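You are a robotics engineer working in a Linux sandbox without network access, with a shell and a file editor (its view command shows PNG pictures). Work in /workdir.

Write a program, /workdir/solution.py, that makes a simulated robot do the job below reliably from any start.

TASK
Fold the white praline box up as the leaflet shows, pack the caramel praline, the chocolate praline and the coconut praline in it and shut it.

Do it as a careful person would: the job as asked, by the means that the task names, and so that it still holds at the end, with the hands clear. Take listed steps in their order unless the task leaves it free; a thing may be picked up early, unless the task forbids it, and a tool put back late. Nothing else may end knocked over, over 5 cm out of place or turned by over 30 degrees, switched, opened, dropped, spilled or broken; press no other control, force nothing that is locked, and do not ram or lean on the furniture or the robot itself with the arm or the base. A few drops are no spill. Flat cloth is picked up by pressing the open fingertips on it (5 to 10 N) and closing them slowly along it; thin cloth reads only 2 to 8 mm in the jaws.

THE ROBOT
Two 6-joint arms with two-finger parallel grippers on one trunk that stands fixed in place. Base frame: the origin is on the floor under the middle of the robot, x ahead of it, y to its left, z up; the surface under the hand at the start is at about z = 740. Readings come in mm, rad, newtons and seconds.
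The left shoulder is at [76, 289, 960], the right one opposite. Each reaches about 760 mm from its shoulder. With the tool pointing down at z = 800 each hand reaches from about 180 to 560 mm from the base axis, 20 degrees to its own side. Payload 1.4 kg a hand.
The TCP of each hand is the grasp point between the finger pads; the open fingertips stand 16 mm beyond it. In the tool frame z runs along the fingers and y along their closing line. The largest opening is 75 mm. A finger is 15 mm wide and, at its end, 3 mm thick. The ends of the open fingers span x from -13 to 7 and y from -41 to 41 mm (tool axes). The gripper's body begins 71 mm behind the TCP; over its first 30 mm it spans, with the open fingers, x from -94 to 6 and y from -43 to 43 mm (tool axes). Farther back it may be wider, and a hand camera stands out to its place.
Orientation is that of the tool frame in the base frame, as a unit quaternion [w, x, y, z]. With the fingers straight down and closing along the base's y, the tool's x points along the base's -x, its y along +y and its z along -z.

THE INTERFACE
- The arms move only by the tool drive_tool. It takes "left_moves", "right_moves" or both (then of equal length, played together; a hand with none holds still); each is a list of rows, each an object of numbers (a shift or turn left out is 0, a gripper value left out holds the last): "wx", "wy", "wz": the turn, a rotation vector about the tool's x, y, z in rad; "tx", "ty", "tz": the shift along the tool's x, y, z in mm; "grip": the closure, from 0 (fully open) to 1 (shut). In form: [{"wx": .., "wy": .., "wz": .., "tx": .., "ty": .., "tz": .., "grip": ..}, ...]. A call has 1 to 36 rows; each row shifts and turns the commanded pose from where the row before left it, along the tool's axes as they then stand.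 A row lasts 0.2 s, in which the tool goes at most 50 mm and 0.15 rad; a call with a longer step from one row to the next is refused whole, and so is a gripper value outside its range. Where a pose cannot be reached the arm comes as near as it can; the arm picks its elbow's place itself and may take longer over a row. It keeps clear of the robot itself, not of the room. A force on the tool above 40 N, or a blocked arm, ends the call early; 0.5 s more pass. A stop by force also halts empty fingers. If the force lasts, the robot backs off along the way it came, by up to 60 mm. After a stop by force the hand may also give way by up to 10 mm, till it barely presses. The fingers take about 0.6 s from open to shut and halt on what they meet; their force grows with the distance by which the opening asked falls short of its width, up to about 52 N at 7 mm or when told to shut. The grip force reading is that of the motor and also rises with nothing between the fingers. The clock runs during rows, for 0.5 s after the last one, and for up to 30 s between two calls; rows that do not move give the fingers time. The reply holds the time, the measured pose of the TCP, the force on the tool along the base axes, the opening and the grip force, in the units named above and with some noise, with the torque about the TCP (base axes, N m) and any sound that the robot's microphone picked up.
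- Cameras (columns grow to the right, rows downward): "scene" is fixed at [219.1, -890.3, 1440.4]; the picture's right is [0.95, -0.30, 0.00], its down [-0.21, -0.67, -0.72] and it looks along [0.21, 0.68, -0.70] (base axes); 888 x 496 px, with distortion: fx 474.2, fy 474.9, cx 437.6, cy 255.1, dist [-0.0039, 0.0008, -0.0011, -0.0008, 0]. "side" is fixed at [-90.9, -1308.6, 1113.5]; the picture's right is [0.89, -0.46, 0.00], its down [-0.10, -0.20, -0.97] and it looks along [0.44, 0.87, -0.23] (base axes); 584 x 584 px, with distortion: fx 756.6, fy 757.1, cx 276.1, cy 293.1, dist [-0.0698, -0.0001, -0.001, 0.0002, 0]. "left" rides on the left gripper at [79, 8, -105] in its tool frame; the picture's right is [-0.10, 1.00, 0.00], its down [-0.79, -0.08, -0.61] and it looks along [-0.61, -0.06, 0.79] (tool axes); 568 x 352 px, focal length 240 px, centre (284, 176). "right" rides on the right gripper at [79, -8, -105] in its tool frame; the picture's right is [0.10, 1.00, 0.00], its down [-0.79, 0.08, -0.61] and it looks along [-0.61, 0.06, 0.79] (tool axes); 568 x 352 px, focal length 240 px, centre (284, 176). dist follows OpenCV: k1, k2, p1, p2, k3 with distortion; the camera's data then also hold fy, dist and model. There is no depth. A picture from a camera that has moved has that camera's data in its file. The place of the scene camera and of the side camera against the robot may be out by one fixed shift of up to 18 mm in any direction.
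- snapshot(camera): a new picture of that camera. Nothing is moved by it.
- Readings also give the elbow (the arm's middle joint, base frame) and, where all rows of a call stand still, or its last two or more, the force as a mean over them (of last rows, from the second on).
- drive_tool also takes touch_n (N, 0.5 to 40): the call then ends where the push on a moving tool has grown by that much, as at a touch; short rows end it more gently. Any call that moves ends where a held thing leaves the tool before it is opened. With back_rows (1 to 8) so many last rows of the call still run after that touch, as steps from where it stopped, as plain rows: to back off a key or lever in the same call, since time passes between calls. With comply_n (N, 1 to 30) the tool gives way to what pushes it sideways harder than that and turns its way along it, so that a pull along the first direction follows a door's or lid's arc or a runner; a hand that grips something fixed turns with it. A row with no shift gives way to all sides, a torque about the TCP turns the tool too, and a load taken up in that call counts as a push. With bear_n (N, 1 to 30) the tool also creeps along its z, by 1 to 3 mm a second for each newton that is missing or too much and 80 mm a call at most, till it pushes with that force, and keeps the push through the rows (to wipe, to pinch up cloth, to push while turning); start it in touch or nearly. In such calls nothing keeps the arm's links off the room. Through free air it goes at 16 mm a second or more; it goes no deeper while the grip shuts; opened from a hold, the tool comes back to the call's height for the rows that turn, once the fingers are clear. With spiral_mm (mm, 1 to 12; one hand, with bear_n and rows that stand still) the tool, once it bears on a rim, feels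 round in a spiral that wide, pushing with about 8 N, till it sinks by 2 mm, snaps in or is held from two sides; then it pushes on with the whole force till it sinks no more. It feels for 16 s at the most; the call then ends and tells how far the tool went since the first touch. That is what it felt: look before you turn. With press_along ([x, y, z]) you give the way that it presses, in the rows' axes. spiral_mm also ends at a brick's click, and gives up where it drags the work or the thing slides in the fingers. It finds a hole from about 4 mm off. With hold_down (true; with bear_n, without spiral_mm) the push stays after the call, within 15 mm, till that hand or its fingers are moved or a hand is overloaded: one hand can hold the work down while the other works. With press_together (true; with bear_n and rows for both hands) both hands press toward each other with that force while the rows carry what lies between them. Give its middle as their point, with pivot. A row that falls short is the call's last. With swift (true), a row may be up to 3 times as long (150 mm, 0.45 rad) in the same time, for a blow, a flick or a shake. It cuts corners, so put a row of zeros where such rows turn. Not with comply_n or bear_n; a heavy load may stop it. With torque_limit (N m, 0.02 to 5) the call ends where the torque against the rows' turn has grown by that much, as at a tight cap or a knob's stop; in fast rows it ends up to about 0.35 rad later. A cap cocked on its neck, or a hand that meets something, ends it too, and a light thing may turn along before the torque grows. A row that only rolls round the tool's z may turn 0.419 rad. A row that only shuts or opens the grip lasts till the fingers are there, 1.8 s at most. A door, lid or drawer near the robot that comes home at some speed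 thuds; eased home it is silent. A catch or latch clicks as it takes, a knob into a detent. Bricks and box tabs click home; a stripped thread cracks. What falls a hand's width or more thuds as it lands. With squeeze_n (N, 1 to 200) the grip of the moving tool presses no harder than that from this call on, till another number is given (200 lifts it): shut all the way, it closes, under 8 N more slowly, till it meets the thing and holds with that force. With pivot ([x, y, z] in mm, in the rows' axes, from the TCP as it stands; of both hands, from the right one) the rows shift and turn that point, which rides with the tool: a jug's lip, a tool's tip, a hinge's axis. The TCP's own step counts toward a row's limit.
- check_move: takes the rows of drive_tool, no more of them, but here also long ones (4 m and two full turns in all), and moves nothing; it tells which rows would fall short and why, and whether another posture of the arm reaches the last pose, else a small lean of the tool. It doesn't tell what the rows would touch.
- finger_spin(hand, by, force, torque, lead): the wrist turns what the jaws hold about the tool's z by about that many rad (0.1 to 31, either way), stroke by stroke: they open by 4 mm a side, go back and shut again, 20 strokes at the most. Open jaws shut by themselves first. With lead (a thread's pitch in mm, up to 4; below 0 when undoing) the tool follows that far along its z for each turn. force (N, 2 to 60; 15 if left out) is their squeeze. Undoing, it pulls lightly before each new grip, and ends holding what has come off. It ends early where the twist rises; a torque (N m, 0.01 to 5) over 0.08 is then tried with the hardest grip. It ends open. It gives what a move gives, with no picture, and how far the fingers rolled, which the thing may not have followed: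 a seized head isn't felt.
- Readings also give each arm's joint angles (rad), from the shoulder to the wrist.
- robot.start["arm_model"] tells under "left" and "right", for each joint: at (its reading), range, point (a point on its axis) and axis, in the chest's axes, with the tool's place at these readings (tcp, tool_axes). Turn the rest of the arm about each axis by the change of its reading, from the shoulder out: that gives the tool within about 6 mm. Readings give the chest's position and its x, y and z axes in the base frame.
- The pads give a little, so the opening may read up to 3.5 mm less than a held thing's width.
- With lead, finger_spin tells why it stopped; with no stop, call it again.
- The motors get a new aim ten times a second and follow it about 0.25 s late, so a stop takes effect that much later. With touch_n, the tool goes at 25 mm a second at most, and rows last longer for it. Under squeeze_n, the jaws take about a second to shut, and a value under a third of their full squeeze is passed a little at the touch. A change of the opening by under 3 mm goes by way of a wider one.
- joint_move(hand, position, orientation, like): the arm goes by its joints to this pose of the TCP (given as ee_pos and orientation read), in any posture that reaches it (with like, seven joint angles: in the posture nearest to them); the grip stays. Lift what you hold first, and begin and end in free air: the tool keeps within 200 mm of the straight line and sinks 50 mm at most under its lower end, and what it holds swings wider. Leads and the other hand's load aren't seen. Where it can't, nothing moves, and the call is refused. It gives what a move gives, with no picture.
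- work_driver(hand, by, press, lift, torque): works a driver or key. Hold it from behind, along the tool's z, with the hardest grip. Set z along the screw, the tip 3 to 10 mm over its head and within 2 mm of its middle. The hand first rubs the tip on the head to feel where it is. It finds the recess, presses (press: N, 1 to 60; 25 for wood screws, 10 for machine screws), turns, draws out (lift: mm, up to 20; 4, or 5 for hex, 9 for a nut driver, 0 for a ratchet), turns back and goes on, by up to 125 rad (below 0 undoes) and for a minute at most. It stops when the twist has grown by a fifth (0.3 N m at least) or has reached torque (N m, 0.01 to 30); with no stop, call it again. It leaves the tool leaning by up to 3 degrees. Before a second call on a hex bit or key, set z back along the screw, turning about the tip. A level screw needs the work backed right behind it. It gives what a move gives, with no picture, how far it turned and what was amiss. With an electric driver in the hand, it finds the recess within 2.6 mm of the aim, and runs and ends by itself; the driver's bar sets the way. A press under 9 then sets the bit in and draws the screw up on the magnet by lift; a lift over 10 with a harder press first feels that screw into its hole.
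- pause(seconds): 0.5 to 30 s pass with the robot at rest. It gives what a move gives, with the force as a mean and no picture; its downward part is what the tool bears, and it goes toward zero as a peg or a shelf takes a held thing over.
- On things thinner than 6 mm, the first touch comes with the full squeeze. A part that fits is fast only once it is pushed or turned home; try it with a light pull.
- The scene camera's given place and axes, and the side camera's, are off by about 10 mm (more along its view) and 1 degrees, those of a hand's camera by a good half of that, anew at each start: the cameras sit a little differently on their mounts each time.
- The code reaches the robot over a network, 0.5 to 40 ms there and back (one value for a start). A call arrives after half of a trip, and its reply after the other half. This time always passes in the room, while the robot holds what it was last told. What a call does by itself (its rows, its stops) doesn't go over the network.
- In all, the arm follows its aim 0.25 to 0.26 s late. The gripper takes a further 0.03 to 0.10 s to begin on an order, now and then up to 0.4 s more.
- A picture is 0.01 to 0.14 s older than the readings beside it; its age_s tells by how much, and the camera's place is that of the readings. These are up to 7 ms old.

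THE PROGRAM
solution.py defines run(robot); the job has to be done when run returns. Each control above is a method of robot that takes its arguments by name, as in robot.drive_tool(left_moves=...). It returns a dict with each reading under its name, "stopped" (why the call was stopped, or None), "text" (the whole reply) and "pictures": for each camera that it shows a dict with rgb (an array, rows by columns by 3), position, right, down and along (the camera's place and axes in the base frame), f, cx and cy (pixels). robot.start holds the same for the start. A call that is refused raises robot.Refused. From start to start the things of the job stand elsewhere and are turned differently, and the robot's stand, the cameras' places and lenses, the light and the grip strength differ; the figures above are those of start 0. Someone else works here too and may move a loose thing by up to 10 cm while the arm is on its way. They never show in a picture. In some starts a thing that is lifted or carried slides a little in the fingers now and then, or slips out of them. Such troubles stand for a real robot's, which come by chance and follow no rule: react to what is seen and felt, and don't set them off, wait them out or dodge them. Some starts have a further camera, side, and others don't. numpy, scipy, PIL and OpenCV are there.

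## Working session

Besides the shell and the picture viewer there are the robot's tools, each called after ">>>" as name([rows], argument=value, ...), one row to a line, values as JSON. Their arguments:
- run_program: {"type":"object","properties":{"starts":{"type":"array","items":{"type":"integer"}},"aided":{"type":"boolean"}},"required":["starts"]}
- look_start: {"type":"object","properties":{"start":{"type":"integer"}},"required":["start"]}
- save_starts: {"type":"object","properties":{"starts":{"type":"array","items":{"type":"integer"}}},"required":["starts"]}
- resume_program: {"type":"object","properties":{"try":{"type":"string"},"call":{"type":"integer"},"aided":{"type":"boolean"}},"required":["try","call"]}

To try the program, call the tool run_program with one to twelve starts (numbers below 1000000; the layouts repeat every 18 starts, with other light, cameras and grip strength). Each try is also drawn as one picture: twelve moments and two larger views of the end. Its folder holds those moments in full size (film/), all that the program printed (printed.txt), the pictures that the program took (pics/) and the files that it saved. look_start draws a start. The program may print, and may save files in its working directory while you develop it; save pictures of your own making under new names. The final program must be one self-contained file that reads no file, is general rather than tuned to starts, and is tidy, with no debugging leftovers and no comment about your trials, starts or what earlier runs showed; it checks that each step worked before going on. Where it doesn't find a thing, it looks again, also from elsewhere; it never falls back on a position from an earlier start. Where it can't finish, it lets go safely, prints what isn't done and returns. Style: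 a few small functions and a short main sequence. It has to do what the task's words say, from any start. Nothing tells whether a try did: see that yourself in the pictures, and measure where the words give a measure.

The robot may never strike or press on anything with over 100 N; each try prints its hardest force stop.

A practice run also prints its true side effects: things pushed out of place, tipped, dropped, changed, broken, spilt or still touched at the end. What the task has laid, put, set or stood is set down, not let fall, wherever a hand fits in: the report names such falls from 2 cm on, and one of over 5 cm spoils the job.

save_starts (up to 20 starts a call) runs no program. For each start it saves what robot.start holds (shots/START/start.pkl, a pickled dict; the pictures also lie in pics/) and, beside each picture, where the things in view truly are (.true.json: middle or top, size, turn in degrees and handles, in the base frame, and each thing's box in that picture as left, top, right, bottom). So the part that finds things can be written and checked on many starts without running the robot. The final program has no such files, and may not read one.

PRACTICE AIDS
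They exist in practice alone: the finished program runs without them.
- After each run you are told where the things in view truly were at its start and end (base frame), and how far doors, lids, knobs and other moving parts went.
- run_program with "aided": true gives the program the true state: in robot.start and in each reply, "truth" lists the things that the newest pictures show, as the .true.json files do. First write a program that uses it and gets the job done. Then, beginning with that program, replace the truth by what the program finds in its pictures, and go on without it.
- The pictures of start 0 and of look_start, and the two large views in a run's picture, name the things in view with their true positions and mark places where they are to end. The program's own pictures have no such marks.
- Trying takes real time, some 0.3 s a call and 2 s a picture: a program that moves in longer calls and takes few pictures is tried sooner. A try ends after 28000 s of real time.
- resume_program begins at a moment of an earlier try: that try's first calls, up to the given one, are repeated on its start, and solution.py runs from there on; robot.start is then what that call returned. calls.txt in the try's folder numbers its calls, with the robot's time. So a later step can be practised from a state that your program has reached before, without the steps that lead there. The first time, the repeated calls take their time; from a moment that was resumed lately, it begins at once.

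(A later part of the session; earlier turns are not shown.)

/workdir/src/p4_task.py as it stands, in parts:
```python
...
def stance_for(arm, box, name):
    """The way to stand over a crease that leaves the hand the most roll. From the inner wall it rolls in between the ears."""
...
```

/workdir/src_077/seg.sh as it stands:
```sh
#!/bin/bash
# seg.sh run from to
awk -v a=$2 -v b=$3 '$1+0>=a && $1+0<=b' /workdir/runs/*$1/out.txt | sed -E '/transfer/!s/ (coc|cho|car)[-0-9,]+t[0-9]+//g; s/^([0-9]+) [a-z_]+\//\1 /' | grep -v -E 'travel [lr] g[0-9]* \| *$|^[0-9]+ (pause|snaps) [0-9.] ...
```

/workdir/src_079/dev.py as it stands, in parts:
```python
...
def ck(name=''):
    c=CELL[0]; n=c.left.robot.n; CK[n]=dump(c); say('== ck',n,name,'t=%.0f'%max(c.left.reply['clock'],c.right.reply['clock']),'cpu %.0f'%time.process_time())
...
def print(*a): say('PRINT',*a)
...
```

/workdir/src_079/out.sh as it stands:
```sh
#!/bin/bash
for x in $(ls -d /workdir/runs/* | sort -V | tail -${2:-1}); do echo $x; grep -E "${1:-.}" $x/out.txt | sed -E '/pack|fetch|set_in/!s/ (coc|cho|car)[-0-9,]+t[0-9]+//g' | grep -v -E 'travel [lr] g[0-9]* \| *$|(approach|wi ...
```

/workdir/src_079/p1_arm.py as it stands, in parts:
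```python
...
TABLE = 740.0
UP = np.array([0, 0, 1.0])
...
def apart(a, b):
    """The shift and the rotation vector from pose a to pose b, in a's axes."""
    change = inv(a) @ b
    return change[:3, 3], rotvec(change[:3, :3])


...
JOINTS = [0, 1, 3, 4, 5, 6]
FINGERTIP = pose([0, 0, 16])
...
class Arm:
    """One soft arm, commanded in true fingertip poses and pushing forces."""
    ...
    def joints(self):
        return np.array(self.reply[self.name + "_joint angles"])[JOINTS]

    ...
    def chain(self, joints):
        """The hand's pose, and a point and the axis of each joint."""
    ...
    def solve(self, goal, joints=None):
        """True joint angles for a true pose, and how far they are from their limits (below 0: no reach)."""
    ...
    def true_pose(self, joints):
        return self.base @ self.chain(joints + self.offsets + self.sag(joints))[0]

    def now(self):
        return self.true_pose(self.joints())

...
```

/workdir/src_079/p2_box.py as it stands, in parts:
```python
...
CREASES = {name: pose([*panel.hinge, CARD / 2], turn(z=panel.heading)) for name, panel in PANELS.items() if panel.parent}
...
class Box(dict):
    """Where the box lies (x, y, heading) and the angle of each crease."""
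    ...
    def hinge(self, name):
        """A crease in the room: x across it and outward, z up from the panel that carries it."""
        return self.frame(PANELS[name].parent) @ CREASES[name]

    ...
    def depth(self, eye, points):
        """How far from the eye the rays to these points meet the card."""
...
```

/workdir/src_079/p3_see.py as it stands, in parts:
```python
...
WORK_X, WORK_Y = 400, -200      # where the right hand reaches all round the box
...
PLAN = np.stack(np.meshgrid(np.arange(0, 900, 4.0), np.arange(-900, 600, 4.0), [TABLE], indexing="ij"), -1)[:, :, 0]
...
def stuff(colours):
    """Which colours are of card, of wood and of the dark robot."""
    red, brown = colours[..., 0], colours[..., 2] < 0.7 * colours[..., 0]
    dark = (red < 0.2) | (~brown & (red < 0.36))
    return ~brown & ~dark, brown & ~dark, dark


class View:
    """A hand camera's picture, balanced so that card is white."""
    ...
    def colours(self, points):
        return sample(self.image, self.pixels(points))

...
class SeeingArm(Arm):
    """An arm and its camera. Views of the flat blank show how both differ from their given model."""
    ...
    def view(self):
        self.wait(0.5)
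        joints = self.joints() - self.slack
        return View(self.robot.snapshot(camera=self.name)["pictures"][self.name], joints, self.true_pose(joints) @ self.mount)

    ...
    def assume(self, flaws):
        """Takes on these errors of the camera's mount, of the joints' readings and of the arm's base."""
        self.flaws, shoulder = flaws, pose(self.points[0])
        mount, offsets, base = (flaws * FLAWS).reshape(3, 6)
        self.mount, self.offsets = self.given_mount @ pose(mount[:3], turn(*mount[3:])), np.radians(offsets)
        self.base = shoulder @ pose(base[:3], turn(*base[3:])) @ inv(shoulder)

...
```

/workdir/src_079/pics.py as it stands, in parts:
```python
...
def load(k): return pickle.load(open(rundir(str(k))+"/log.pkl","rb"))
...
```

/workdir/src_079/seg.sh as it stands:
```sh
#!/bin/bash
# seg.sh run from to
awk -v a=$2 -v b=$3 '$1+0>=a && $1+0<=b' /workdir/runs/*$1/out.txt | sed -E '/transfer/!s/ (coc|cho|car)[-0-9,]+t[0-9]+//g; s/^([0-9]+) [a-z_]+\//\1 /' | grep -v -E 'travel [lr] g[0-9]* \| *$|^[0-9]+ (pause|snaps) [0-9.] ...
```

```bash
cd /workdir/src && ./o.py 4 | cut -c1-2600; grep -n "blocked" /workdir/runs/079*/out.txt | cut -c1-200
```

```text
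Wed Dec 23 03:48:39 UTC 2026
079_start10 [31 stage 0 t=24] 34:NS0 46:NS22 58:NS35 >390,-215 61:NS35 <the right arm: row 3: 40 N > 71:NS38 83:NS44 [106 calibrated t=145] 109:('far side',) NONE 112:FS0 124:FS21 <PRINT BADLOOK False 8,6,0> 137:FS36 <the right arm: row 4: 40 N > 146:FS36 B48 159:FS79 [159 far side t=244] >390,-215 162 174 177:NS43 B48 190:NS79 [190 stage 1 t=287] >390,-215 193:FF-1 214:FF88 217:FB-1 238:FB87 241:NF-0 262:NF88 265:NB-1 286:NB89 [286 stage 2 t=448] 289:IW0 301:IW8 313:IW19 327:IW36 B48 340:IW77 >385,-175 [340 inner wall creased t=557] 343 355 362:FW4(0) 374:FW15 [397 rolled t=655] 417:FW88 [417 stage 3 t=682] >400,-130 420 432:sh0.74 435:FG0 447:FG15 459:FG33 B48 472:FG80 483:FG94 [483 far wing t=803] >400,-130 486:NW0 498:NW10 510:NW29 B48 523:NW79 534:NW86 545:NW87 556:NW94 [556 near wing t=962] >400,-130 559:TF0 571:TF18 584:TF36 B7 597:TF53 [597 stage 4 t=1039] 602:sh0.67 Pah Pa Pah 623:sh0.75 Poh Poh Poh 644 Po Po Paoh [662 stage 5 t=1117] 666:BW1 LID0 674:TF52 [683 lid lifted t=1157] 690:BW24 LID0 [704 tucked t=1197] 717:BW88 LID94 [717 stage 6 t=1219] [720 end t=1231]
079_start11 [31 stage 0 t=24] 34:NS0 46:NS11 58:NS25 >395,-200 61:NS25 73:NS46 [96 calibrated t=134] 99:FS0 111:FS0(5) 123:FS26 B48 136:FS81 [136 far side t=217] >440,-200 139 151 154:NS44 B39 167:NS76 [167 stage 1 t=260] >417,-200 170:FF-1 191:FF88 194:FB-1 215:FB89 218:NF-0 239:NF88 242:NB0 263:NB89 [263 stage 2 t=421] 266:IW5(0) <the right arm: row 12: 40 N > 275:IW3 287:IW8 299:IW21 311:IW37 B48 324:IW72 >412,-130 [324 inner wall creased t=530] 327 339 346:FW0 358:FW17 [383 rolled t=636] <the right arm: row 10: the arm was blocked> 398:FW36(53) sh0.72 401:FW0(53) sh0.67 404:FW40(53) sh0.64 <PRINT BADLOOK False 2,1,0> 411:FW54 [435 rolled t=782] <the right arm: row 10: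 the arm was blocked> 450:FW4(54) sh0.55 453:FW44(54) sh0.68 456:FW47(54) sh0.63 463:FW55 sh0.78 [475 rolled t=853] <the right arm: row 10: the arm was blocked> 490:FW4(54) sh0.64 493:FW0(54) sh0.65 <PRINT BADLOOK False -3,1,0> 496:sh0.79 508:sh0.76 515:FW53 sh0.77 [527 rolled t=941] 545:FW86(90) [545 stage 3 t=964] >400,-130 548:sh0.73 560 563:FG0 575:FG1 <the right arm: row 11: 40 N > 584:FG2 596:FG25 <the flap's edge is not held> 607:FG27 B48 620:FG80 631:FG92 [631 far wing t=1122] >437,-130 634 646:sh0.77 649:NW0 661:NW7 673:NW25 B39 686:NW71 sh0.72 697:NW90 [697 near wing t=1244] >412,-130 700:sh0.75 712:sh0.79 715:TF3 727:TF14 739:TF35 B7 752:TF54 [752 stage 4 t=1335] 757:sh0.69 Paoh Pah Pa 778:sh0.66 Poh Ph Poh 799:sh0.68 Po Po Paoh [817 stage 5 t=1420] 821:BW1 LID0 829:TF52 [838 lid lifted t=1460] 845:BW24 LID0 [859 tucked t=1499] 872:BW88 LID94 [872 stage 6 t=1521] [875 end t=1530]
079_start4 [31 stage 0 t=24] 34:NS2 46:NS19 58:NS31 >395,-200 61:NS31 73:NS45 [96 calibrated t=130] 99:FS0 111:FS25 B48 124:FS80 [124 far side t=184] >430,-200 127 139 142:NS44 B42 155:NS77 [155 stage 1 t=228] >405,-200 158 170 173:FF-1 194:FF88 197:FB-0 218:FB80 221:NF-0 242:NF103(87) 245:NF88 248:NB0 269:NB90 [269 stage 2 t=417] 272:IW2 284:IW17 296:IW28 <the right arm: row 4: 40 N > 306:IW29 B48 319:IW77 >400,-130 [319 inner wall creased t=505] 322 334 341:FW3 353:FW16 [374 rolled t=596] <the right arm: row 10: the arm was blocked> 389:FW40(52) sh0.56 392:FW0(52) sh0.51 395:FW46(52) sh0.62 402:FW55 sh0.76 [414 rolled t=670] <the right arm: row 10: the arm was blocked> 429:FW5(52) sh0.54 432:FW0(52) sh0.62 <PRINT BADLOOK False -1,1,1> 439:FW51 [449 rolled t=739] <the left arm: row 1: the arm was blocked> 465:FW0(52) sh0.59 468:FW0(52) sh0.62 <PRINT BADLOOK False 0,0,0> 471 483:sh0.79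 490:FW50 [502 rolled t=828] 522:FW88 [522 stage 3 t=856] >400,-130 525:FG2 537:FG5 549:FG27 B48 562:FG82 573:FG94 [573 far wing t=963] >425,-130 576 588:sh0.72 591:NW0 603:NW8 sh0.75 <the flap's edge is not held> 614:('near wing',) NONE 617:('near wing',) NONE 620:('near wing',) NONE 623:('near wing',) NONE 626:('near wing',) NONE 629:('near wing',) NONE <PRINT BADLOOK True 137,301,-170> 632:() NONE 635:() NONE 638:() NONE 641:() NONE 644:() NONE 647:() NONE <PRINT BADLOOK True 0,0,0> <the right arm: out of reach> 654:() NONE 657:() NONE 660:() NONE 663:() NONE 666:() NONE 669:() NONE <PRINT BADLOOK True 0,0,0> <the right arm: out of reach> 676:() NONE 679:() NONE 682:() NONE 685:() NONE 688:() NONE 691:() NONE <PRINT BADLOOK True 0,0,0> <the right arm: out of reach> 698:() NONE 701:() NONE 704:() NONE 707:() NONE 710:() NONE 713:() NONE <PRINT BADLOOK True 0,0,0> <the right arm: out of reach> 720:() NONE 723:() NONE 726:() NONE 729:() NONE 732:() NONE 735:() NONE <PRINT BADLOOK True 0,0,0> <the right arm: out of reach> 742:() NONE 745:() NONE 748:() NONE 751:() NONE 754:() NONE 757:() NONE <PRINT BADLOOK True 0,0,0> <the right arm: out of reach> <EXC the box does not slide ['main:1425', 'fold_lid_flaps:1146', 'fold_flap:919', 'angles_below:913', 'shift_box:956']> <PRINT BADLOOK True 0,0,0> Paoh <the left hand cannot reach [ 326. -407.  747.]> <PRINT BADLOOK True 0,0,0> Paoh <the left hand cannot reach [ 326. -407.  747.]> <PRINT BADLOOK True 0,0,0> Paoh <the left hand cannot reach [ 326. -407.  747.]> <PRINT BADLOOK True 0,0,0> Paoh <the left hand cannot reach [ 326. -407.  747.]> <PRINT BADLOOK True 0,0,0> Paoh <the left hand cannot reach [ 326. -407.  747.]> <PRINT BADL
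079_start9 [31 stage 0 t=24] 34:NS0 46:NS0 58:NS23 >395,-200 61:NS23 <the right arm: row 4: 40 N > 70:NS23 82:NS47 [105 calibrated t=141] 108:FS0 120:FS2(6) 132:FS29 135:FS26 B48 148:FS80 [148 far side t=226] >400,-200 151:NS46 B48 164:NS81 [164 stage 1 t=252] >400,-200 167:FF-1 188:FF88 191:FB-1 212:FB88 215:NF-1 236:NF88 239:NB-1 260:NB89 [260 stage 2 t=415] 263:IW3 275:IW3 287:IW16 299:IW29 B48 312:IW77 >400,-155 [312 inner wall creased t=516] 315 327 334:FW4(0) 346:FW14 [365 rolled t=604] 389:FW88 [389 stage 3 t=637] >400,-130 392:sh0.72 404:sh0.63 407:FG0 419:FG20 431:FG39 B48 444:FG80 455:FG94 [455 far wing t=760] >400,-130 458:NW0 470:NW0 482:NW8 494:NW28 B48 507:NW79 <the right arm: row 25: 40 N > 518:NW79 529:NW87 540:NW87 551:NW87 562:NW87 573:NW87 584:NW87 595:NW89 [595 near wing t=1060] >400,-130 598:sh0.75 610:sh0.60 613:TF0 625:TF2(11) sh0.71 637:TF27 sh0.77 B7 650:TF52 [650 stage 4 t=1146] 655:sh0.73 Paoh Pa Paoh 676:sh0.64 Poh Poha Poh 697:sh0.71 Po Po Paoh [715 stage 5 t=1228] 719:BW1 LID0 727:TF49(54) sh0.71 [736 lid lifted t=1268] 743:BW23 LID1 [757 tucked t=1308] 770:BW88 LID95 sh0.78 [770 stage 6 t=1331] [773 end t=1342]
/workdir/runs/079_start11/out.txt:333:389 press_hom/held_down r e 4,7,12 F 1,-6,3 g0 | 412,-124 h90 IW120 stopped in row 10 (right hand): the arm was blocked; the commanded pose is now the measured on
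/workdir/runs/079_start11/out.txt:334:PRINT Trying again: the right arm: stopped in row 10 (right hand): the arm was blocked; the commanded pose is now the measured one
/workdir/runs/079_start11/out.txt:384:441 press_hom/held_down r e 3,7,13 F 1,-7,2 g0 | 414,-110 t1 WT60 BW-1 stopped in row 10 (right hand): the arm was blocked; the commanded pose is now the measured
/workdir/runs/079_start11/out.txt:385:PRINT Trying again: the right arm: stopped in row 10 (right hand): the arm was blocked; the commanded pose is now the measured one
/workdir/runs/079_start11/out.txt:422:481 press_hom/held_down r e 2,5,10 F 3,-10,2 g0 | 413,-98 t1 IW119 BW-1 stopped in row 10 (right hand): the arm was blocked; the commanded pose is now the measure
/workdir/runs/079_start11/out.txt:423:PRINT Trying again: the right arm: stopped in row 10 (right hand): the arm was blocked; the commanded pose is now the measured one
/workdir/runs/079_start4/out.txt:326:380 press_hom/held_down r e 6,6,14 F -1,-1,3 g0 | 406,-130 IW119 BW-2 stopped in row 10 (right hand): the arm was blocked; the commanded pose is now the measured o
/workdir/runs/079_start4/out.txt:327:PRINT Trying again: the right arm: stopped in row 10 (right hand): the arm was blocked; the commanded pose is now the measured one
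/workdir/runs/079_start4/out.txt:364:420 press_hom/held_down r e 4,6,12 F -1,-2,3 g0 | IW119 stopped in row 10 (right hand): the arm was blocked; the commanded pose is now the measured one
/workdir/runs/079_start4/out.txt:365:PRINT Trying again: the right arm: stopped in row 10 (right hand): the arm was blocked; the commanded pose is now the measured one
/workdir/runs/079_start4/out.txt:400:456 fold_fron/press_hom l e 3,5,-19 F 0,0,2 g9 | t0 WT60 BW0 stopped in row 1 (right hand): the arm was blocked; the commanded pose is now the measured one
/workdir/runs/079_start4/out.txt:401:PRINT Trying again: the left arm: stopped in row 1 (right hand): the arm was blocked; the commanded pose is now the measured one
```

```bash
cd /workdir/src && cat dev.py | head -120
```

```text
# ---------------------------------------------------------------- DEV
import pickle, base64, sys, traceback, time
STATE=None
SHORT={'near side':'NS','far side':'FS','near front ear':'NF','far front ear':'FF','near back ear':'NB','far back ear':'FB','front wall':'FW','wall top':'WT','inner wall':'IW','back wall':'BW','lid':'LID','near wing':'NW','far wing':'FG','tuck flap':'TF'}
def tname(n): return n.replace('white praline box ','').replace('right','near').replace('left','far').replace('lid wing','wing').replace('lid flap','tuck flap')
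OUT=[]; LOG=[]; TRUE={}; THINGS={}; CK={}; CELL=[]; OLD=[v+'0' for v in SHORT.values()]
def say(*a): OUT.append(' '.join(map(str,a)))
def f3(v): return ','.join(str(round(float(x))) for x in v)
def changes():
    now=['%.0f,%.0f'%(TRUE.get('x',0),TRUE.get('y',0)),'h%.0f'%TRUE.get('heading',0),'t%.0f'%TRUE.get('tilt',0)]+[f"{v}{round(TRUE[k])}" for k,v in SHORT.items() if k in TRUE]+[n[:3]+f3(THINGS[n+' praline']['centre'])+'t%.0f'%THINGS[n+' praline'].get('tilt',0) for n in('coconut','chocolate','caramel') if n+' praline' in THINGS]+[n[-7:]+f3(np.array(t['centre'][:2])/3) for n,t in THINGS.items() if 'leafl' in n or 'board' in n]
    s=' '.join(x for x in now if x not in OLD); OLD[:]=now; return s
def note(r):
    for t in r.get('truth',[]):
        n=tname(t['name']); THINGS[n]=t
        if n in SHORT: TRUE[n]=t['now']
        if n=='white praline box':
            h=(t['yaw']-90)%360; TRUE.update(x=t['centre'][0]-1.5*cos(h),y=t['centre'][1]-1.5*sin(h),heading=h,tilt=t['tilt'])
class Spy:
    def __init__(s,robot): s.r=robot; s.start=robot.start; s.Refused=robot.Refused; s.n=0
    def __getattr__(s,name):
        def call(**k):
            st=[f for f in traceback.extract_stack() if f.name not in('call','drive','move','run','main','<module>','<lambda>') and 'solution' in f.filename]
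            tag='/'.join(f.name[:9] for f in st[-2:] if f.name not in('travel',) or 1)
            s.n+=1
            try: r=getattr(s.r,name)(**k)
            except s.r.Refused as e: say(s.n,tag,'REFUSED',str(e)[:200]); raise
            note(r); e=dict(n=s.n,name=name,tag=tag,r={a:b for a,b in r.items() if a not in('text','truth')},true=dict(TRUE),fresh=[tname(t['name']) for t in r.get('truth',[])]); LOG.append(e)
            h=k.get('hand') or ('left' if 'left_moves' in k else 'right' if 'right_moves' in k else None)
            ex=[l for l in r.get('text','').split('\n') if l and not l.startswith(('left_','right_','chest','clock','left joints','right joints','stops so'))] if name!='snapshot' else []
            if h and CELL:
                a=getattr(CELL[0],h); a.reply=r; B=turn(z=90); now=a.now(); e['cmd']=a.command; e['h']=h
                say(s.n,tag,h[0],*(('e',f3(B.T@(now[:3,3]-a.aim[:3,3])),'F',f3(B.T@r[h+'_force'])) if name=='drive_tool' else ()),'g%.0f'%a.opening()+('/%.0f'%r[h+'_gripper_force'] if a.squeeze else ''),'|',changes(),*ex)
            else:
                c=changes()
                if c or ex: say(s.n,name[:5],k.get('seconds',''),'|',c,*ex)
            return r
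        return call
def dump(cell): return pickle.dumps(dict(arms={h:{k:v for k,v in getattr(cell,h).__dict__.items() if k not in('robot','reply','other')} for h in('left','right')},box=dict(cell.box or {}),cell={k:(np.uint8(np.clip(v,0,255)) if k=='room' and v is not None else v) for k,v in cell.__dict__.items() if k not in('left','right','box')},TRUE=TRUE,THINGS=THINGS,n=cell.left.robot.n))
def ck(name=''):
    c=CELL[0]; n=c.left.robot.n; CK[n]=dump(c); say('== ck',n,name,'t=%.0f'%max(c.left.reply['clock'],c.right.reply['clock']),'cpu %.0f'%time.process_time())
_track,_cal,_pral,_free=View.track,SeeingArm.calibrate,View.pralines,Cell.free_place
def track(v,box,names):
    t=time.process_time(); b=_track(v,box,names); LOG[-1].update(prior=dict(box),names=names,camera=v.camera,fit=b and dict(b))
    say(LOG[-1]['n'],'LOOK',*([f"{SHORT[n]}{b[n]:.0f}"+(f"({TRUE.get(n,0):.0f}{'' if n in LOG[-1]['fresh'] else '?'})" if TRUE else '') for n in names]+['at',f3([b[k]-TRUE.get(k,0) for k in PLACE]),'sh%.2f'%v.share(b,WHOLE_RIM)] if b else [names,'NONE']),'%.0fs'%(time.process_time()-t)); return b
def calibrate(a,blank,known,views):
    b=_cal(a,blank,known,views); say('CAL',a.name,bool(b),np.round(a.flaws*FLAWS,1).tolist(),b and [round(float(v.share(b,WHOLE_RIM)),2) for v in views]); return b
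def pralines(v):
    p=_pral(v); LOG[-1].update(camera=v.camera); say(LOG[-1]['n'],'PRAL',*[n[:3]+' '+f3(c) for n,c in p.items()]); return p
def free_place(c,*a):
    b=_free(c,*a); say('FREE',f3(a),'edge',c.edge,'->',f3([b['x'],b['y']])); return b
View.track,SeeingArm.calibrate,View.pralines,Cell.free_place=track,calibrate,pralines,free_place
_look=Cell.look; GAUGE=[]
def look(c,arm,*names):
    try: _look(c,arm,*names); bad=False
    except Failed:
        if not TRUE: raise
        bad=True
    if TRUE:
        off=np.array([c.box[k]-TRUE[k] for k in PLACE]); g=np.median(GAUGE or [off],0); GAUGE.append(off)
        if bad or abs(off-g).max()>8 or abs(sum(c.box[n]-TRUE[n] for n in names))>10:
            say('PRINT BADLOOK',bad,f3(off-g))
            if bad: c.box.update({k:TRUE[k]+o for k,o in zip(PLACE,g)},**{n:np.clip(TRUE[n],*LIMITS[n]) for n in CREASES if n in TRUE})
    return c.box
Cell.look=look
_prise=prise; MISS=[0]
def prise(*a):
    assert MISS[0]<5
    b=sum(TRUE.get(n,0) for n in CREASES); MISS[0]+=1; _prise(*a)
    if sum(TRUE.get(n,0) for n in CREASES)>b+2 or not TRUE: MISS[0]=0
_bend=bend_flap
def bend_flap(a,s,radius,roll): say('BEND',round(radius),round(roll)); _bend(a,s,radius,roll)
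def print(*a): say('PRINT',*a)
def run(robot):
    spy=Spy(robot)
    try:
        if STATE:
            S=pickle.loads(base64.b64decode(STATE)); cell=Cell.__new__(Cell); cell.box=Box(S['box']); cell.__dict__.update(S['cell']); cell.room=np.float32(cell.room); TRUE.update(S['TRUE']); THINGS.update(S['THINGS']); spy.n=S['n']
            first=robot.start if 'clock' in robot.start else spy.pause(seconds=0.5)
            for h in('left','right'):
                a=SeeingArm.__new__(SeeingArm); a.__dict__.update(S['arms'][h],robot=spy,reply=first); setattr(cell,h,a)
            cell.left.other,cell.right.other=cell.right,cell.left
        else: cell=Cell(spy)
        note(robot.start); changes(); LOG.append(dict(n=spy.n,name='start',tag='',r=robot.start,true=dict(TRUE))); CELL.append(cell); main(cell)
    except Exception: say('EXC',traceback.format_exc().split('\n')[-2],[f"{f.name}:{f.lineno}" for f in traceback.extract_tb(sys.exc_info()[2])])
    finally:
        if CELL: ck('end')
        pickle.dump(LOG,open('log.pkl','wb')); pickle.dump(CK,open('ck.pkl','wb')); open('out.txt','w').write('\n'.join(OUT)+'\n')
```

```bash
cd /workdir/src && export OMP_NUM_THREADS=1 && cat > t4.py <<'E'
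import pickle,glob,numpy as np
exec(open('p1_arm.py').read())
class R: pass
for d in sorted(glob.glob('/workdir/runs/07[789]*')):
    L=pickle.load(open(d+'/log.pkl','rb')); r=R(); r.start=L[0]['r']; a=Arm(r,'right')
    for e in L:
        if e['tag']=='press_hom/held_down' and e.get('h')=='right':
            a.reply=e['r']; j=a.joints(); now=a.chain(j)[0]; s,t=apart(now@inv(FINGERTIP),e['cmd']@inv(FINGERTIP))
            jc=a.solve(e['cmd'],j)[0]
            print(d[-11:],e['n'],'B' if e['r']['stopped'] else ' ',now[:3,3].round(),'d%.0f'%norm(s),'a%.1f'%np.degrees(norm(t)),np.degrees(jc-j).round(1),np.round(e['r']['right_force']))
E
python3 t4.py; ./seg.sh 079_start11 383 396
```

```text
/077_start0 399   [439. -85. 788.] d109 a13.5 [ 1.6  9.1  4.4 -7.7 11.7  0.3] [ 5. -5. 30.]
/077_start4 410 B [445. -17. 809.] d147 a19.5 [ 2.5 11.1  6.1 -6.2 15.3  0.8] [0. 0. 2.]
/077_start4 442   [447. -10. 789.] d125 a16.1 [ 1.2  9.9  4.6 -3.9 11.8  0.1] [ 6. -2. 29.]
/077_start6 376   [445. -75. 788.] d117 a15.6 [ 2.2  9.6  4.4 -5.8 12.5  0.7] [ 3. -6. 30.]
/078_start1 355   [441. -21. 788.] d130 a17.9 [ 1.8 10.2  4.7 -3.8 13.4  0.6] [ 4. -4. 30.]
/078_start2 376   [441. -31. 787.] d129 a17.6 [ 2.  10.3  5.  -4.1 12.9  0.8] [ 8. -4. 32.]
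/078_start5 344   [473. -49. 786.] d125 a17.4 [ 1.6  9.4  4.5 -4.1 14.1 -0.2] [ 7. -4. 30.]
/078_start7 353   [451. -19. 788.] d130 a17.9 [ 1.8  9.9  4.9 -3.9 13.7  0.6] [ 8. -4. 30.]
079_start10 403   [457. -63. 784.] d111 a14.7 [ 1.7  9.1  3.9 -5.3 12.   0.7] [-0. -5. 28.]
079_start11 389 B [457. -23. 798.] d147 a20.7 [ 2.2 10.5  6.1 -5.7 16.8  0.6] [6. 1. 3.]
079_start11 441 B [459.  -8. 799.] d151 a20.4 [ 2.3 10.9  6.5 -6.  16.1  0.8] [7. 1. 2.]
079_start11 481 B [462.  -0. 796.] d152 a21.1 [ 2.8 10.7  6.6 -5.  16.2  0.7] [10.  3.  2.]
079_start11 533   [455. -27. 784.] d132 a18.1 [ 1.7 10.1  4.8 -4.5 14.1  0.5] [ 7. -3. 29.]
/079_start4 380 B [448. -24. 806.] d145 a19.6 [ 2.1 10.8  6.  -5.9 15.7  0.7] [ 1. -1.  3.]
/079_start4 420 B [448.  -2. 804.] d148 a20.2 [ 2.2 11.3  5.4 -4.3 15.2  0.7] [ 2. -1.  3.]
/079_start4 455   [445.  16. 791.] d141 a20.3 [ 1.7 10.6  4.2 -2.  15.1  0.6] [-1. -7. 30.]
/079_start4 508   [441. -20. 789.] d128 a17.8 [ 1.6  9.6  5.  -4.5 14.1  0.7] [ 4. -4. 29.]
/079_start9 371   [461. -51. 785.] d123 a16.0 [ 2.   9.6  5.  -5.4 12.6  0.6] [ 7. -5. 30.]
383 shut l e 10,3,-19 F -2,-4,-1 g9/33 | FW91 WT58 IW122
384 lift_off r e 5,4,4 F -2,3,6 g29 | FW90 IW121
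385 withdraw r e 1,0,-1 F 0,0,-3 g29 | 411,-123
386 travel r g29 | WT59
388 approach r e -2,0,-2 F 1,1,2 g0 | 
389 held_down r e 4,7,12 F 1,-6,3 g0 | 412,-124 h90 IW120 stopped in row 10 (right hand): the arm was blocked; the commanded pose is now the measured one
390 let_go l e 9,6,-11 F 1,0,-4 g62 | 411,-111 h89 NS86 FS86 NF88 FF88 FW76 WT32 IW83
391 withdraw l e 2,2,-4 F 3,1,-3 g62 | 412,-112 h90 IW84
392 lift_off r e -4,-2,-4 F 0,-5,2 g0 | 
393 withdraw r e -5,1,-14 F -2,2,-3 g0 | NS77 FS80 NF84 FF85 FW53 IW75
396 travel r e -2,2,3 F 0,-1,1 g75 | 
```

```bash
cd /workdir/src && for d in /workdir/runs/07[789]*; do echo $(basename $d); grep -E "press_hom.*(held_down|shut)|click" $d/out.txt | grep -v blocked | sed -E 's/ (coc|cho|car)[-0-9,]+t[0-9]+//g; s/ e [-0-9,]+ F [-0-9,]+//' | cut -c1-110 | head -8; done
```

```text
077_start0
399 press_hom/held_down r g0 | t2 FW90 WT59 IW120
401 press_hom/shut l g10/7 | t3 WT70 BW-3
403 press_hom/shut l g10/7 | IW109
405 press_hom/shut l g9/35 | h90 t2 NS89 FS89 WT75 IW106 BW-2
406 fold_fron/press_hom l g13 | WT81 IW98 BW-3 heard: click, click
407 press_hom/shut l g9/18 | 401,-186 WT82 BW-2
077_start3
EXC <run_path>.Failed: the inner wall's tabs do not click home ['run:1370', 'main:1379', 'fold_front:1113']
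077_start4
442 press_hom/held_down r g0 | WT60
444 press_hom/shut l g9/9 | 407,-121 t2 WT68 IW112
446 press_hom/shut l g10/10 | 406,-120 h90 t2 IW108 BW-2
448 press_hom/shut l g9/22 | 405,-120 IW110
450 press_hom/shut l g9/23 | 405,-118 t1 WT71
452 press_hom/shut l g9/9 | t2 WT72 IW108 BW-2
EXC <run_path>.Failed: the inner wall's tabs do not click home ['run:1370', 'main:1379', 'fold_front:1113']
077_start6
376 press_hom/held_down r g0 | t1 WT60 IW120 BW-1
378 press_hom/shut l g9/9 | 403,-168 t1 WT71 BW-1
379 fold_fron/press_hom l g13 | 402,-168 t3 NS89 FS89 FW89 WT83 IW96 BW-3 heard: click, click
380 press_hom/shut l g10/7 | 402,-167 t2 FW90 WT84 IW97 BW-2
078_start1
355 press_hom/held_down r g0 | t1 WT60 IW119 BW-1
357 press_hom/shut l g9/8 | 390,-112 h90 t0 NS89 FS89 WT81 IW100 BW0 heard: click, click
078_start2
376 press_hom/held_down r g0 | h90 t1 WT60 IW120
378 press_hom/shut l g10/7 | 393,-129 h89 t1 WT72 IW108
379 fold_fron/press_hom l g13 | 393,-128 t3 NS89 FS89 FW89 WT82 IW97 heard: click, click
380 press_hom/shut l g10/8 | 392,-128 h90 t2 FW90 WT84
078_start5
344 press_hom/held_down r g0 | 426,-155 WT60 BW-1
346 press_hom/shut l g11/8 | 425,-155 IW108
348 press_hom/shut l g10/8 | 425,-154 WT72 BW-1
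349 fold_fron/press_hom l g13 | NS89 FS89 WT81 IW98 BW-2 heard: click, click
350 press_hom/shut l g10/5 | WT82 BW-1
078_start7
353 press_hom/held_down r g0 | h91 WT59 IW120 BW-1
355 press_hom/shut l g15/5 | 399,-112 h90 t2 IW103 BW-2
357 press_hom/shut l g14/8 | t2 FW90 WT70 IW104
359 press_hom/shut l g9/30 | 398,-112 t1 NS89 FS89 WT75 IW105 BW-1
360 fold_fron/press_hom l g13 | WT83 IW96 heard: click, click
361 press_hom/shut l g10/9 | WT84 IW97
079_start10
403 press_hom/held_down r g0 | 408,-166 t1 WT60 IW120 BW-1
405 press_hom/shut l g10/8 | t2 WT71 BW-2
406 fold_fron/press_hom l g13 | NS89 FS89 WT81 IW98 BW-3 heard: click, click
407 press_hom/shut l g10/12 | 407,-166 t1 WT82 BW-2
079_start11
533 press_hom/held_down r g0 | 408,-120 t1 WT61 IW119 BW-1
534 fold_fron/press_hom l g12 | t3 NS89 FS89 WT81 IW99 BW-3 heard: click, click
535 press_hom/shut l g9/7 | 407,-120 t1 BW-1
079_start4
455 press_hom/held_down r g0 | t1 WT61 IW119 BW-1
508 press_hom/held_down r g0 | IW119 BW-1
510 press_hom/shut l g10/9 | 394,-116 t1 IW110
511 fold_fron/press_hom l g13 | t2 NS89 FS89 WT82 IW97 heard: click, click
512 press_hom/shut l g9/22 | h90 t0 WT84 BW-1
079_start9
371 press_hom/held_down r g0 | WT61 IW119
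373 press_hom/shut l g13/4 | 
375 press_hom/shut l g12/7 | 414,-148 t7 WT70 IW110
377 press_hom/shut l g12/6 | WT78 IW102
378 fold_fron/press_hom l g16 | WT81 IW98 heard: click, click
379 press_hom/shut l g10/7 | 413,-146 t3 WT82
```

```bash
cd /workdir/src && ./seg.sh 079_start4 576 612 | cut -c1-150; grep -h FREE /workdir/runs/07[789]*/out.txt | awk '{print $4}' | uniq | tr '\n' ' '; cat fake.py | head -60
```

```text
576 LOOK at 3,-6,-1 sh0.83 0s
578 approach r e -2,2,-3 F -1,-2,3 g32 | 
579 take_flap r e 1,1,-1 F -1,3,2 g32 | 
580 take_flap r e -1,5,-6 F -1,4,9 g2 | 389,-116
581 shut r e 0,5,-6 F -2,2,7 g2/59 | 
582 shift_box r e 3,5,0 F -2,8,1 g2/60 | 416,-120 h91
583 shift_box r e 3,5,1 F 0,4,1 g44 | 
584 withdraw r e 4,3,-4 F 1,0,-3 g44 | 
586 travel r e 0,0,3 F -1,1,-4 g75 | 
588 LOOK at 4,-5,-1 sh0.72 1s
591 LOOK NW0(-0) at 4,-7,-1 sh0.99 1s
593 approach r e 0,3,-1 F 0,0,4 g56 | 
594 prise r e 2,-2,1 F 1,2,18 g43 | 417,-120
595 prise r e 1,-1,0 F 1,5,17 g43 | 
596 shut r e 2,-1,0 F 1,4,18 g42/16 | 
597 prise r e 2,4,-10 F 1,3,12 g13/0 | 413,-124 h89 t9 NW9 FG92
598 pause 3 | 417,-127 h86 t7 FG88
599 prise r e 1,1,-2 F 1,-5,-1 g56 | 417,-124 h89 t0
601 travel r e -1,0,1 F 1,0,-2 g75 | 
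603 LOOK NW8(9) at 3,-6,-1 sh0.75 1s
605 approach r e -1,3,-3 F -1,0,4 g55 | 
606 prise r e -2,10,-18 F -1,-5,-5 g39 | 282,-429 h259 t98 heard: thud
607 prise r e -6,6,-17 F 0,3,4 g39 | 
608 shut r e -6,6,-17 F 1,4,2 g0/0 | 
609 let_go r e 1,4,-6 F -2,-3,-6 g14 | 
610 withdraw r e 0,1,-1 F 0,0,-3 g14 | 
612 travel r e -1,1,3 F 1,2,-2 g75 | 
280.0 150.0 320.0 236.0 188.0 150.0 208.0 180.0 260.0 332.0 320.0 220.0 # dry run: perfect arm, scripted truth
import traceback,sys,pickle,os,numpy as np
G={}; exec(compile(open('/workdir/solution.py').read(),'solution.py','exec'),G); globals().update({k:G[k] for k in('pose','rotation','Arm','FINGERTIP','Rotation')})
st=pickle.load(open('/workdir/shots/13/start.pkl','rb'))
from scipy.spatial.distance import cdist
def grid(x,y,z): return [[a,b,c] for a in np.linspace(*x) for b in np.linspace(*y) for c in np.linspace(*z)]
HAND=np.array(grid((-94,6,8),(-47,47,7),(-87,-120,3))+[[-44+36*np.cos(t),36*np.sin(t),z] for t in np.arange(0,6.28,.52) for z in range(-130,-281,-20)]+grid((58,102,4),(-28,28,4),(-103,-150,4))+grid((-45,6,4),(-40,40,5),(-45,-45,1))+grid((-68,6,5),(-42,42,5),(-66,-66,1))+grid((0,0,1),(-25,25,3),(0,0,1)))
def clear(a,T):
    if np.linalg.norm(T[:3,3]-a.other.aim[:3,3])>400: return
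    D=cdist(G['carry'](T,HAND),G['carry'](a.other.aim,HAND)); i,j=np.unravel_index(D.argmin(),D.shape)
    k='/'.join([f.name[:9] for f in traceback.extract_stack() if 'solution' in f.filename and f.name!='move'][3:][-3:])
    k+=(loc('twist_ear') or {}).get('name','')
    if D.min()<CL.get(k,[100 if 'lift_lid' in k else 45])[0]: CL[k]=(round(D.min()),k,a.name[0],G['f3'](HAND[i]),G['f3'](HAND[j]))
_order,_travel=Arm.order,Arm.travel
def order(a,q,*k): clear(a,a.base@a.chain(q)[0]); return _order(a,q,*k)
def travel(a,goal,*k):
    for q in np.linspace(a.joints(),a.solve(goal)[0],12): clear(a,a.base@a.chain(q)[0])
    _travel(a,goal,*k)
Arm.order,Arm.travel=order,travel
CL={}
class Fake:
    Refused=RuntimeError
    def __init__(s):
        s.start=st; s.r=dict(st,text='',stopped=None); s.r.pop('pictures'); s.A={h:Arm(s,h) for h in('left','right')}; s.t=0
        if G['STATE']:
            S=pickle.loads(G['base64'].b64decode(G['STATE']))
            for h,a in s.A.items(): s.set(h,S['arms'][h]['command'])
            s.start=dict(s.r)
    def set(s,h,C):
        a=s.A[h]; a.command=C; q,m=a.solve(C,np.array(s.r[h+'_joint angles'])[G['JOINTS']])
        if m<0: q,m=a.solve(C)
        if m<0: G['say']('CMD out of reach',h,C[:3,3].round(),np.degrees(q).round())
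        else: s.r[h+'_joint angles']=list(np.insert(q,2,0))
    def drive_tool(s,**k):
        import traceback; fn=[f.name for f in traceback.extract_stack()]
        for h,a in s.A.items():
            for r in k.get(h+'_moves',[]):
                t=[r.get(a,0) for a in('tx','ty','tz')]; w=[r.get(a,0) for a in('wx','wy','wz')]; assert np.linalg.norm(t)<=50 and np.linalg.norm(w)<=.15
                s.set(h,a.command@np.linalg.inv(FINGERTIP)@pose(t,rotation(w))@FINGERTIP); s.r['clock']+=.2
                if 'grip' in r: s.r[h+'_opening']=max(75*(1-r['grip']),48 if 'prise' in fn or 'transfer' in fn else 10 if 'press_home' in fn or 'roll_down' in fn else 3)
        s.r['clock']+=.5; script(); return dict(s.r,text='click click' if 'press_home' in fn and loc('press_home').get('squeeze')==10 else '')
    def joint_move(s,hand,position,orientation,like):
        s.r[hand+'_joint angles']=like; s.set(hand,pose(position,Rotation.from_quat(np.roll(orientation,-1)).as_matrix())@FINGERTIP); s.r['clock']+=2.5; return dict(s.r)
    def pause(s,seconds): s.r['clock']+=seconds; return dict(s.r)
    def snapshot(s,camera): return dict(pictures=st['pictures'])
# args: edge, x, y, heading, board's near y, leaflet x, left base shift, praline x y
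EDGE,X,Y,H,BY,LX,SH,PX,PY=[float(a) for a in sys.argv[1:]]+[250,430,-100,70,150,700,0,420,250][len(sys.argv)-1:]
W=G['Box'](dict.fromkeys(G['CREASES'],0.),x=X,y=Y,heading=H); PR={n:np.array([PX-80*k,PY,757]) for k,n in enumerate(G['SPOTS'])}
if G['STATE']: W.update(pickle.loads(G['base64'].b64decode(G['STATE']))['box'])
def loc(name):
    f=sys._getframe()
    while f:
        if f.f_code.co_name==name: return f.f_locals
        f=f.f_back
def script():
    for n in('shift_box',):
        if loc(n) and not loc('look') and 'held' in loc(n): W[loc(n)['side']]=max(W[loc(n)['side']],52); W.update({k:loc(n)['goal'][k] for k in G['PLACE']})
    n=(loc('fold_flap') or {}).get('name','inner wall')
    if loc('prise'): W[n]=loc('prise')['angle']+16
    if loc('bend_flap'): W[n]=0.6*(90+loc('bend_flap')['roll'])-2
```

```bash
cd /workdir/src && export OMP_NUM_THREADS=1 && python3 -c "
import json,glob
t=json.load(open(glob.glob('/workdir/shots/4/pics/*scene.true.json')[0])); print([x['name'] for x in (t if isinstance(t,list) else t.get('things',t))])"; cat > t5.py <<'E'
import pickle,glob,numpy as np
for f in('p1_arm.py','p2_box.py','p3_see.py','p4_task.py'): exec(open(f).read())
class R: pass
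for run in('079_start4','079_start11'):
  d='/workdir/runs/'+run
  L=pickle.load(open(d+'/log.pkl','rb')); r=R(); r.start=L[0]['r']; a=SeeingArm(r,'right'); S=pickle.loads(pickle.load(open(d+'/ck.pkl','rb'))[31]); a.assume(S['arms']['right']['flaws']); print(run,np.degrees(a.offsets).round(1))
  for h,y in((90,-130),(90,-230),(100,-130),(100,-230),(110,-200)):
    row=[]
    for xc in(335,350,365,380):
        b=Box(dict.fromkeys(CREASES,0.),x=0,y=y,heading=h); b['x']=xc-b.hinge('near wing')[0,3]
        s=stance_for(a,b,'near wing'); row.append((round(b['x']),s.least_roll,s.most_roll,s.section.lean,round(s.section.hinge[0,3])))
    print(h,y,row)
E
python3 t5.py
```

```text
['white praline box', 'caramel praline', 'white praline box inside', 'chocolate praline', 'coconut praline', 'white praline box right side', 'white praline box right back ear', 'white praline box right front ear', 'white praline box inner wall', 'white praline box wall top', 'white praline box back wall', 'white praline box front wall', 'white praline box right lid wing', 'white praline box lid', 'praline board', 'white praline box left side']
079_start4 [ 0.  -0.8 -0.3 -0.3  2.   4.4]
90 -130 [(427, -16, 42, 0, 335), (442, -16, 39, 0, 350), (457, -16, 36, 0, 365), (472, -16, 33, 0, 380)]
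90 -230 [(427, -16, 36, 0, 335), (442, -16, 42, 10, 350), (457, -12, 36, 0, 365), (472, -16, 33, 0, 380)]
100 -130 [(381, -16, 45, 0, 326), (396, -12, 42, 0, 346), (411, -16, 39, 0, 361), (426, -16, 36, 0, 376)]
100 -230 [(381, -16, 39, 0, 331), (396, -16, 36, 0, 346), (411, -16, 36, 0, 356), (426, -16, 33, 0, 371)]
110 -200 [(334, -16, 42, 0, 335), (349, -16, 42, 0, 333), (364, -16, 39, 0, 356), (379, -16, 42, 10, 371)]
079_start11 [ 0.  -1.1  0.2 -2.6 -0.7  2.6]
90 -130 [(427, -16, 39, 0, 335), (442, -16, 36, 0, 350), (457, -16, 36, 0, 365), (472, -16, 33, 0, 380)]
90 -230 [(427, -16, 42, 10, 335), (442, -16, 36, 0, 350), (457, -16, 33, 0, 365), (472, -16, 33, 0, 380)]
100 -130 [(381, -16, 42, 0, 331), (396, -16, 39, 0, 346), (411, -16, 39, 0, 361), (426, -16, 36, 0, 376)]
100 -230 [(381, -16, 42, 10, 335), (396, -16, 39, 10, 350), (411, -16, 33, 0, 361), (426, -16, 30, 0, 376)]
110 -200 [(334, -16, 42, 0, 326), (349, -16, 42, 0, 333), (364, -16, 42, 10, 365), (379, -16, 42, 10, 363)]
```

```bash
cd /workdir/src && for r in 077_start4 079_start4 079_start11; do echo $r; grep -E " t([3-9]|[1-9][0-9]+)( |$)" /workdir/runs/$r/out.txt | sed -E 's/ (coc|cho|car)[-0-9,]+t[0-9]+//g; s/ F [-0-9,]+//' | cut -c1-90 | head -14; done; export OMP_NUM_THREADS=1; python3 - <<'E'
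import json,glob
for s in range(18):
    T={}
    for f in glob.glob(f'/workdir/shots/{s}/pics/*.true.json'):
        t=json.load(open(f)); T.update({x['name']:x for x in (t if isinstance(t,list) else t.get('things',t))})
    print(s,{k[-7:]:[round(c) for c in v['centre'][:2]] for k,v in T.items() if k=='white praline box' or 'praline' not in k or 'board' in k or 'leaf' in k})
E
```

```text
077_start4
443 fold_fron/press_hom l e -3,-6,-3 g13 | 407,-122 t3 WT66 IW108 BW-3
445 fold_fron/press_hom l e -2,-5,-2 g14 | t3 WT70 IW107
451 fold_fron/press_hom l e 2,0,-3 g12 | t3 WT74 IW105 BW-3
453 fold_fron/press_hom l e 6,4,-6 g63 | 404,-118 t3 WT74 IW105
454 pause 5 | 404,-116 t8 NS89 FS89 FW89 WT80 IW99 BW-3
079_start4
597 prise/prise r e 2,4,-10 g13/0 | 413,-124 h89 t9 NW9 FG92
598 pause 3 | 417,-127 h86 t7 FG88
606 prise/prise r e -2,10,-18 g39 | 282,-429 h259 t98 heard: thud
079_start11
534 fold_fron/press_hom l e 6,7,-12 g12 | t3 NS89 FS89 WT81 IW99 BW-3 heard: click, click
656 pause 3 | 427,-131 h88 t6
0 {'ine box': [493, -252], 'e board': [436, 128]}
1 {'ine box': [390, -150], 'e board': [352, 202], ' napkin': [601, 360]}
2 {'ine box': [312, -199], 'e board': [401, 118], ' napkin': [551, 310]}
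3 {'ine box': [288, -202], 'e board': [346, 187], 'leaflet': [649, -212]}
4 {'ine box': [483, -75], 'e board': [662, 227]}
5 {'ine box': [434, -189]}
6 {'ine box': [424, -199], 'e board': [362, 123]}
7 {'ine box': [386, -9], 'e board': [419, 259]}
8 {'ine box': [498, -171]}
9 {'ine box': [430, -209], 'e board': [470, 90]}
10 {'ine box': [467, -289]}
11 {'ine box': [497, -98]}
12 {'ine box': [491, -151], 'e board': [431, 183]}
13 {'ine box': [404, -51], 'e board': [398, 289]}
14 {'ine box': [473, -218]}
15 {'ine box': [421, -200], 'e board': [325, 197], ' napkin': [601, 310]}
16 {'ine box': [393, -98], 'e board': [296, 269]}
17 {'ine box': [444, -284], 'e board': [346, 117]}
```

```bash
cd /workdir/src && export OMP_NUM_THREADS=1 && cat > t6.py <<'E'
import pickle,glob,numpy as np,sys
for f in('p1_arm.py','p2_box.py','p3_see.py','p4_task.py'): exec(open(f).read())
for run in sys.argv[1:]:
  d='/workdir/runs/'+run
  L=pickle.load(open(d+'/log.pkl','rb')); out=[]
  for e in L:
    if e.get('fit') and 'camera' in e:
        h=[k for k in e['r']['pictures']][0]; v=View(e['r']['pictures'][h],None,e['camera']); xs=np.arange(130,420.)
        es=[]
        for y in range(-600,200,20):
            P=np.c_[xs,0*xs+y,0*xs+TABLE]; c=v.colours(P[None])[0]; card,wood,dark=stuff(c)
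            grey=(c[:,2]>0.66*c[:,0])&~dark&(c[:,2]<0.8)
            i=[k for k in range(15,len(xs)-15) if grey[k-14:k-2].all() and wood[k+2:k+14].all()]
            if i: es.append(xs[int(np.mean(i))])
        if len(es)>3: out.append('%d%s:%.0f/%.0f'%(e['n'],h[0],np.median(es),np.median(es)-e['fit']['x']+e['true']['x']))
  print(run,*out[:22])
E
python3 t6.py 079_start4 079_start11 077_start0 079_start10
```

```text
079_start4 34r:338/335 46r:336/335 58r:335/334 61r:335/335 73r:318/320 99r:339/339 111r:338/337 124r:337/337 127r:331/331 139r:338/336 142r:330/332 155r:336/336 158r:335/334 170r:332/332 173r:336/337 194r:339/339 221r:336/336 242r:339/338 245r:336/336 272r:329/328 284r:333/333 296r:333/332
079_start11 34r:339/332 46r:337/332 58r:337/332 61r:335/331 73r:312/309 99r:341/335 111r:340/332 123r:339/331 136r:338/331 139r:331/327 151r:336/331 154r:334/329 170r:339/332 191r:340/333 218r:340/333 239r:340/333 266r:335/329 324r:338/331 327r:336/330 339r:332/327 398r:333/332 401r:325/322
077_start0 34r:282/282 43r:282/280 51r:281/283 63r:281/281 72r:281/281 84r:281/281 87r:280/280 99r:275/276 125r:284/284 137r:283/283 149r:283/282 162r:281/279 165r:278/278 178r:282/280 181r:281/281 202r:283/283 229r:281/282 250r:282/282 349r:281/281 364r:279/279 418r:281/281 421r:278/280
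079_start10 34r:264/282 46r:263/282 58r:265/283 61r:263/282 71r:264/283 83r:262/281 112r:266/286 124r:272/283 137r:269/284 146r:268/284 159r:268/284 174r:264/282 177r:264/281 190r:266/283 193r:267/284 214r:269/287 241r:268/287 262r:270/286 340r:267/284 355r:263/282 417r:266/283 435r:268/282
```

```bash
cd /workdir/src && export OMP_NUM_THREADS=1 && cat > t7.py <<'E'
import pickle,glob,numpy as np,sys
for f in('p1_arm.py','p2_box.py','p3_see.py','p4_task.py'): exec(open(f).read())
class R: pass
ims=[]
for d in sorted(glob.glob('/workdir/runs/07[789]*')):
  L=pickle.load(open(d+'/log.pkl','rb')); r=R(); r.start=L[0]['r']; a=SeeingArm(r,'right'); C=pickle.load(open(d+'/ck.pkl','rb')); n=min(C); S=pickle.loads(C[n]); a.assume(S['arms']['right']['flaws']); box=Box(S['box'])
  views=[]
  for p,e in zip(L,L[1:]):
    if e['name']=='snapshot' and n-31<e['n']<=n:
        j=np.array(p['r']['right_joint angles'])[JOINTS]; views.append(View(e['r']['pictures']['right'],j,a.true_pose(j)@a.mount))
  colours = np.array([view.colours(PLAN) for view in views[:4]])
  colours = np.ma.median(np.ma.array(colours, mask=np.stack([stuff(colours)[2]] * 3, -1)), 0)
  blank = np.isfinite(box.depth(1e5 * UP, PLAN.reshape(-1, 3))).reshape(PLAN.shape[:2])
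  colours[cv2.dilate(np.uint8(blank), np.ones((7, 7))) > 0] = np.ma.masked
  x, y = PLAN[:, 0, 0], PLAN[0, :, 1]; i=int(S['cell']['edge']/4)
  g=(colours[..., 2] > 0.66 * colours[..., 0])
  print(d[-11:],S['cell']['edge'],*[(g[:, abs(y - WORK_Y) < w].mean(1).filled(-.1)[i-1:i+8]*10).round().astype(int) for w in(550,300)])
  if d[-11:] in('/079_start4','079_start11','/078_start2','/077_start3'): ims.append(np.uint8(np.clip(colours.filled(0)*230,0,255))[::-1,::-1,::-1])
cv2.imwrite('/workdir/view/a.png',np.vstack([np.hstack(ims[:2]),np.hstack(ims[2:])]))
E
python3 t7.py
```

```text
/077_start0 280.0 [10  9  1  0  0  0  0  0  0] [10  8  0  0  0  0  0  0  0]
/077_start3 150.0 [10  6  3  0  0  0  0  0  0] [10  4  0  0  0  0  0  0  0]
/077_start4 320.0 [10 10  6  6  6  5  2  0  0] [10 10  9  8  7  3  0  0  0]
/077_start6 236.0 [10  8  7  2  2  1  1  1  1] [10  7  6  4  4  3  2  2  1]
/078_start1 188.0 [10 10  6  0  0  0  0  0  0] [10 10  5  0  0  0  0  0  0]
/078_start2 150.0 [0 0 0 0 0 0 0 0 0] [0 0 0 0 0 0 0 0 0]
/078_start5 208.0 [10 10  0  0  0  0  0  0  0] [10 10  0  0  0  0  0  0  0]
/078_start7 180.0 [10 10  5  3  0  0  0  0  0] [10 10  2  0  0  0  0  0  0]
079_start10 260.0 [10 10  5  1  0  0  0  0  0] [10 10  4  0  0  0  0  0  0]
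079_start11 332.0 [10 10  8  0  0  0  0  0  0] [10 10  7  0  0  0  0  0  0]
/079_start4 320.0 [10 10  7  6  6  5  2  0  0] [10 10  9  8  7  3  0  0  0]
/079_start9 220.0 [10 10  1  0  0  0  0  0  0] [10 10  0  0  0  0  0  0  0]
```

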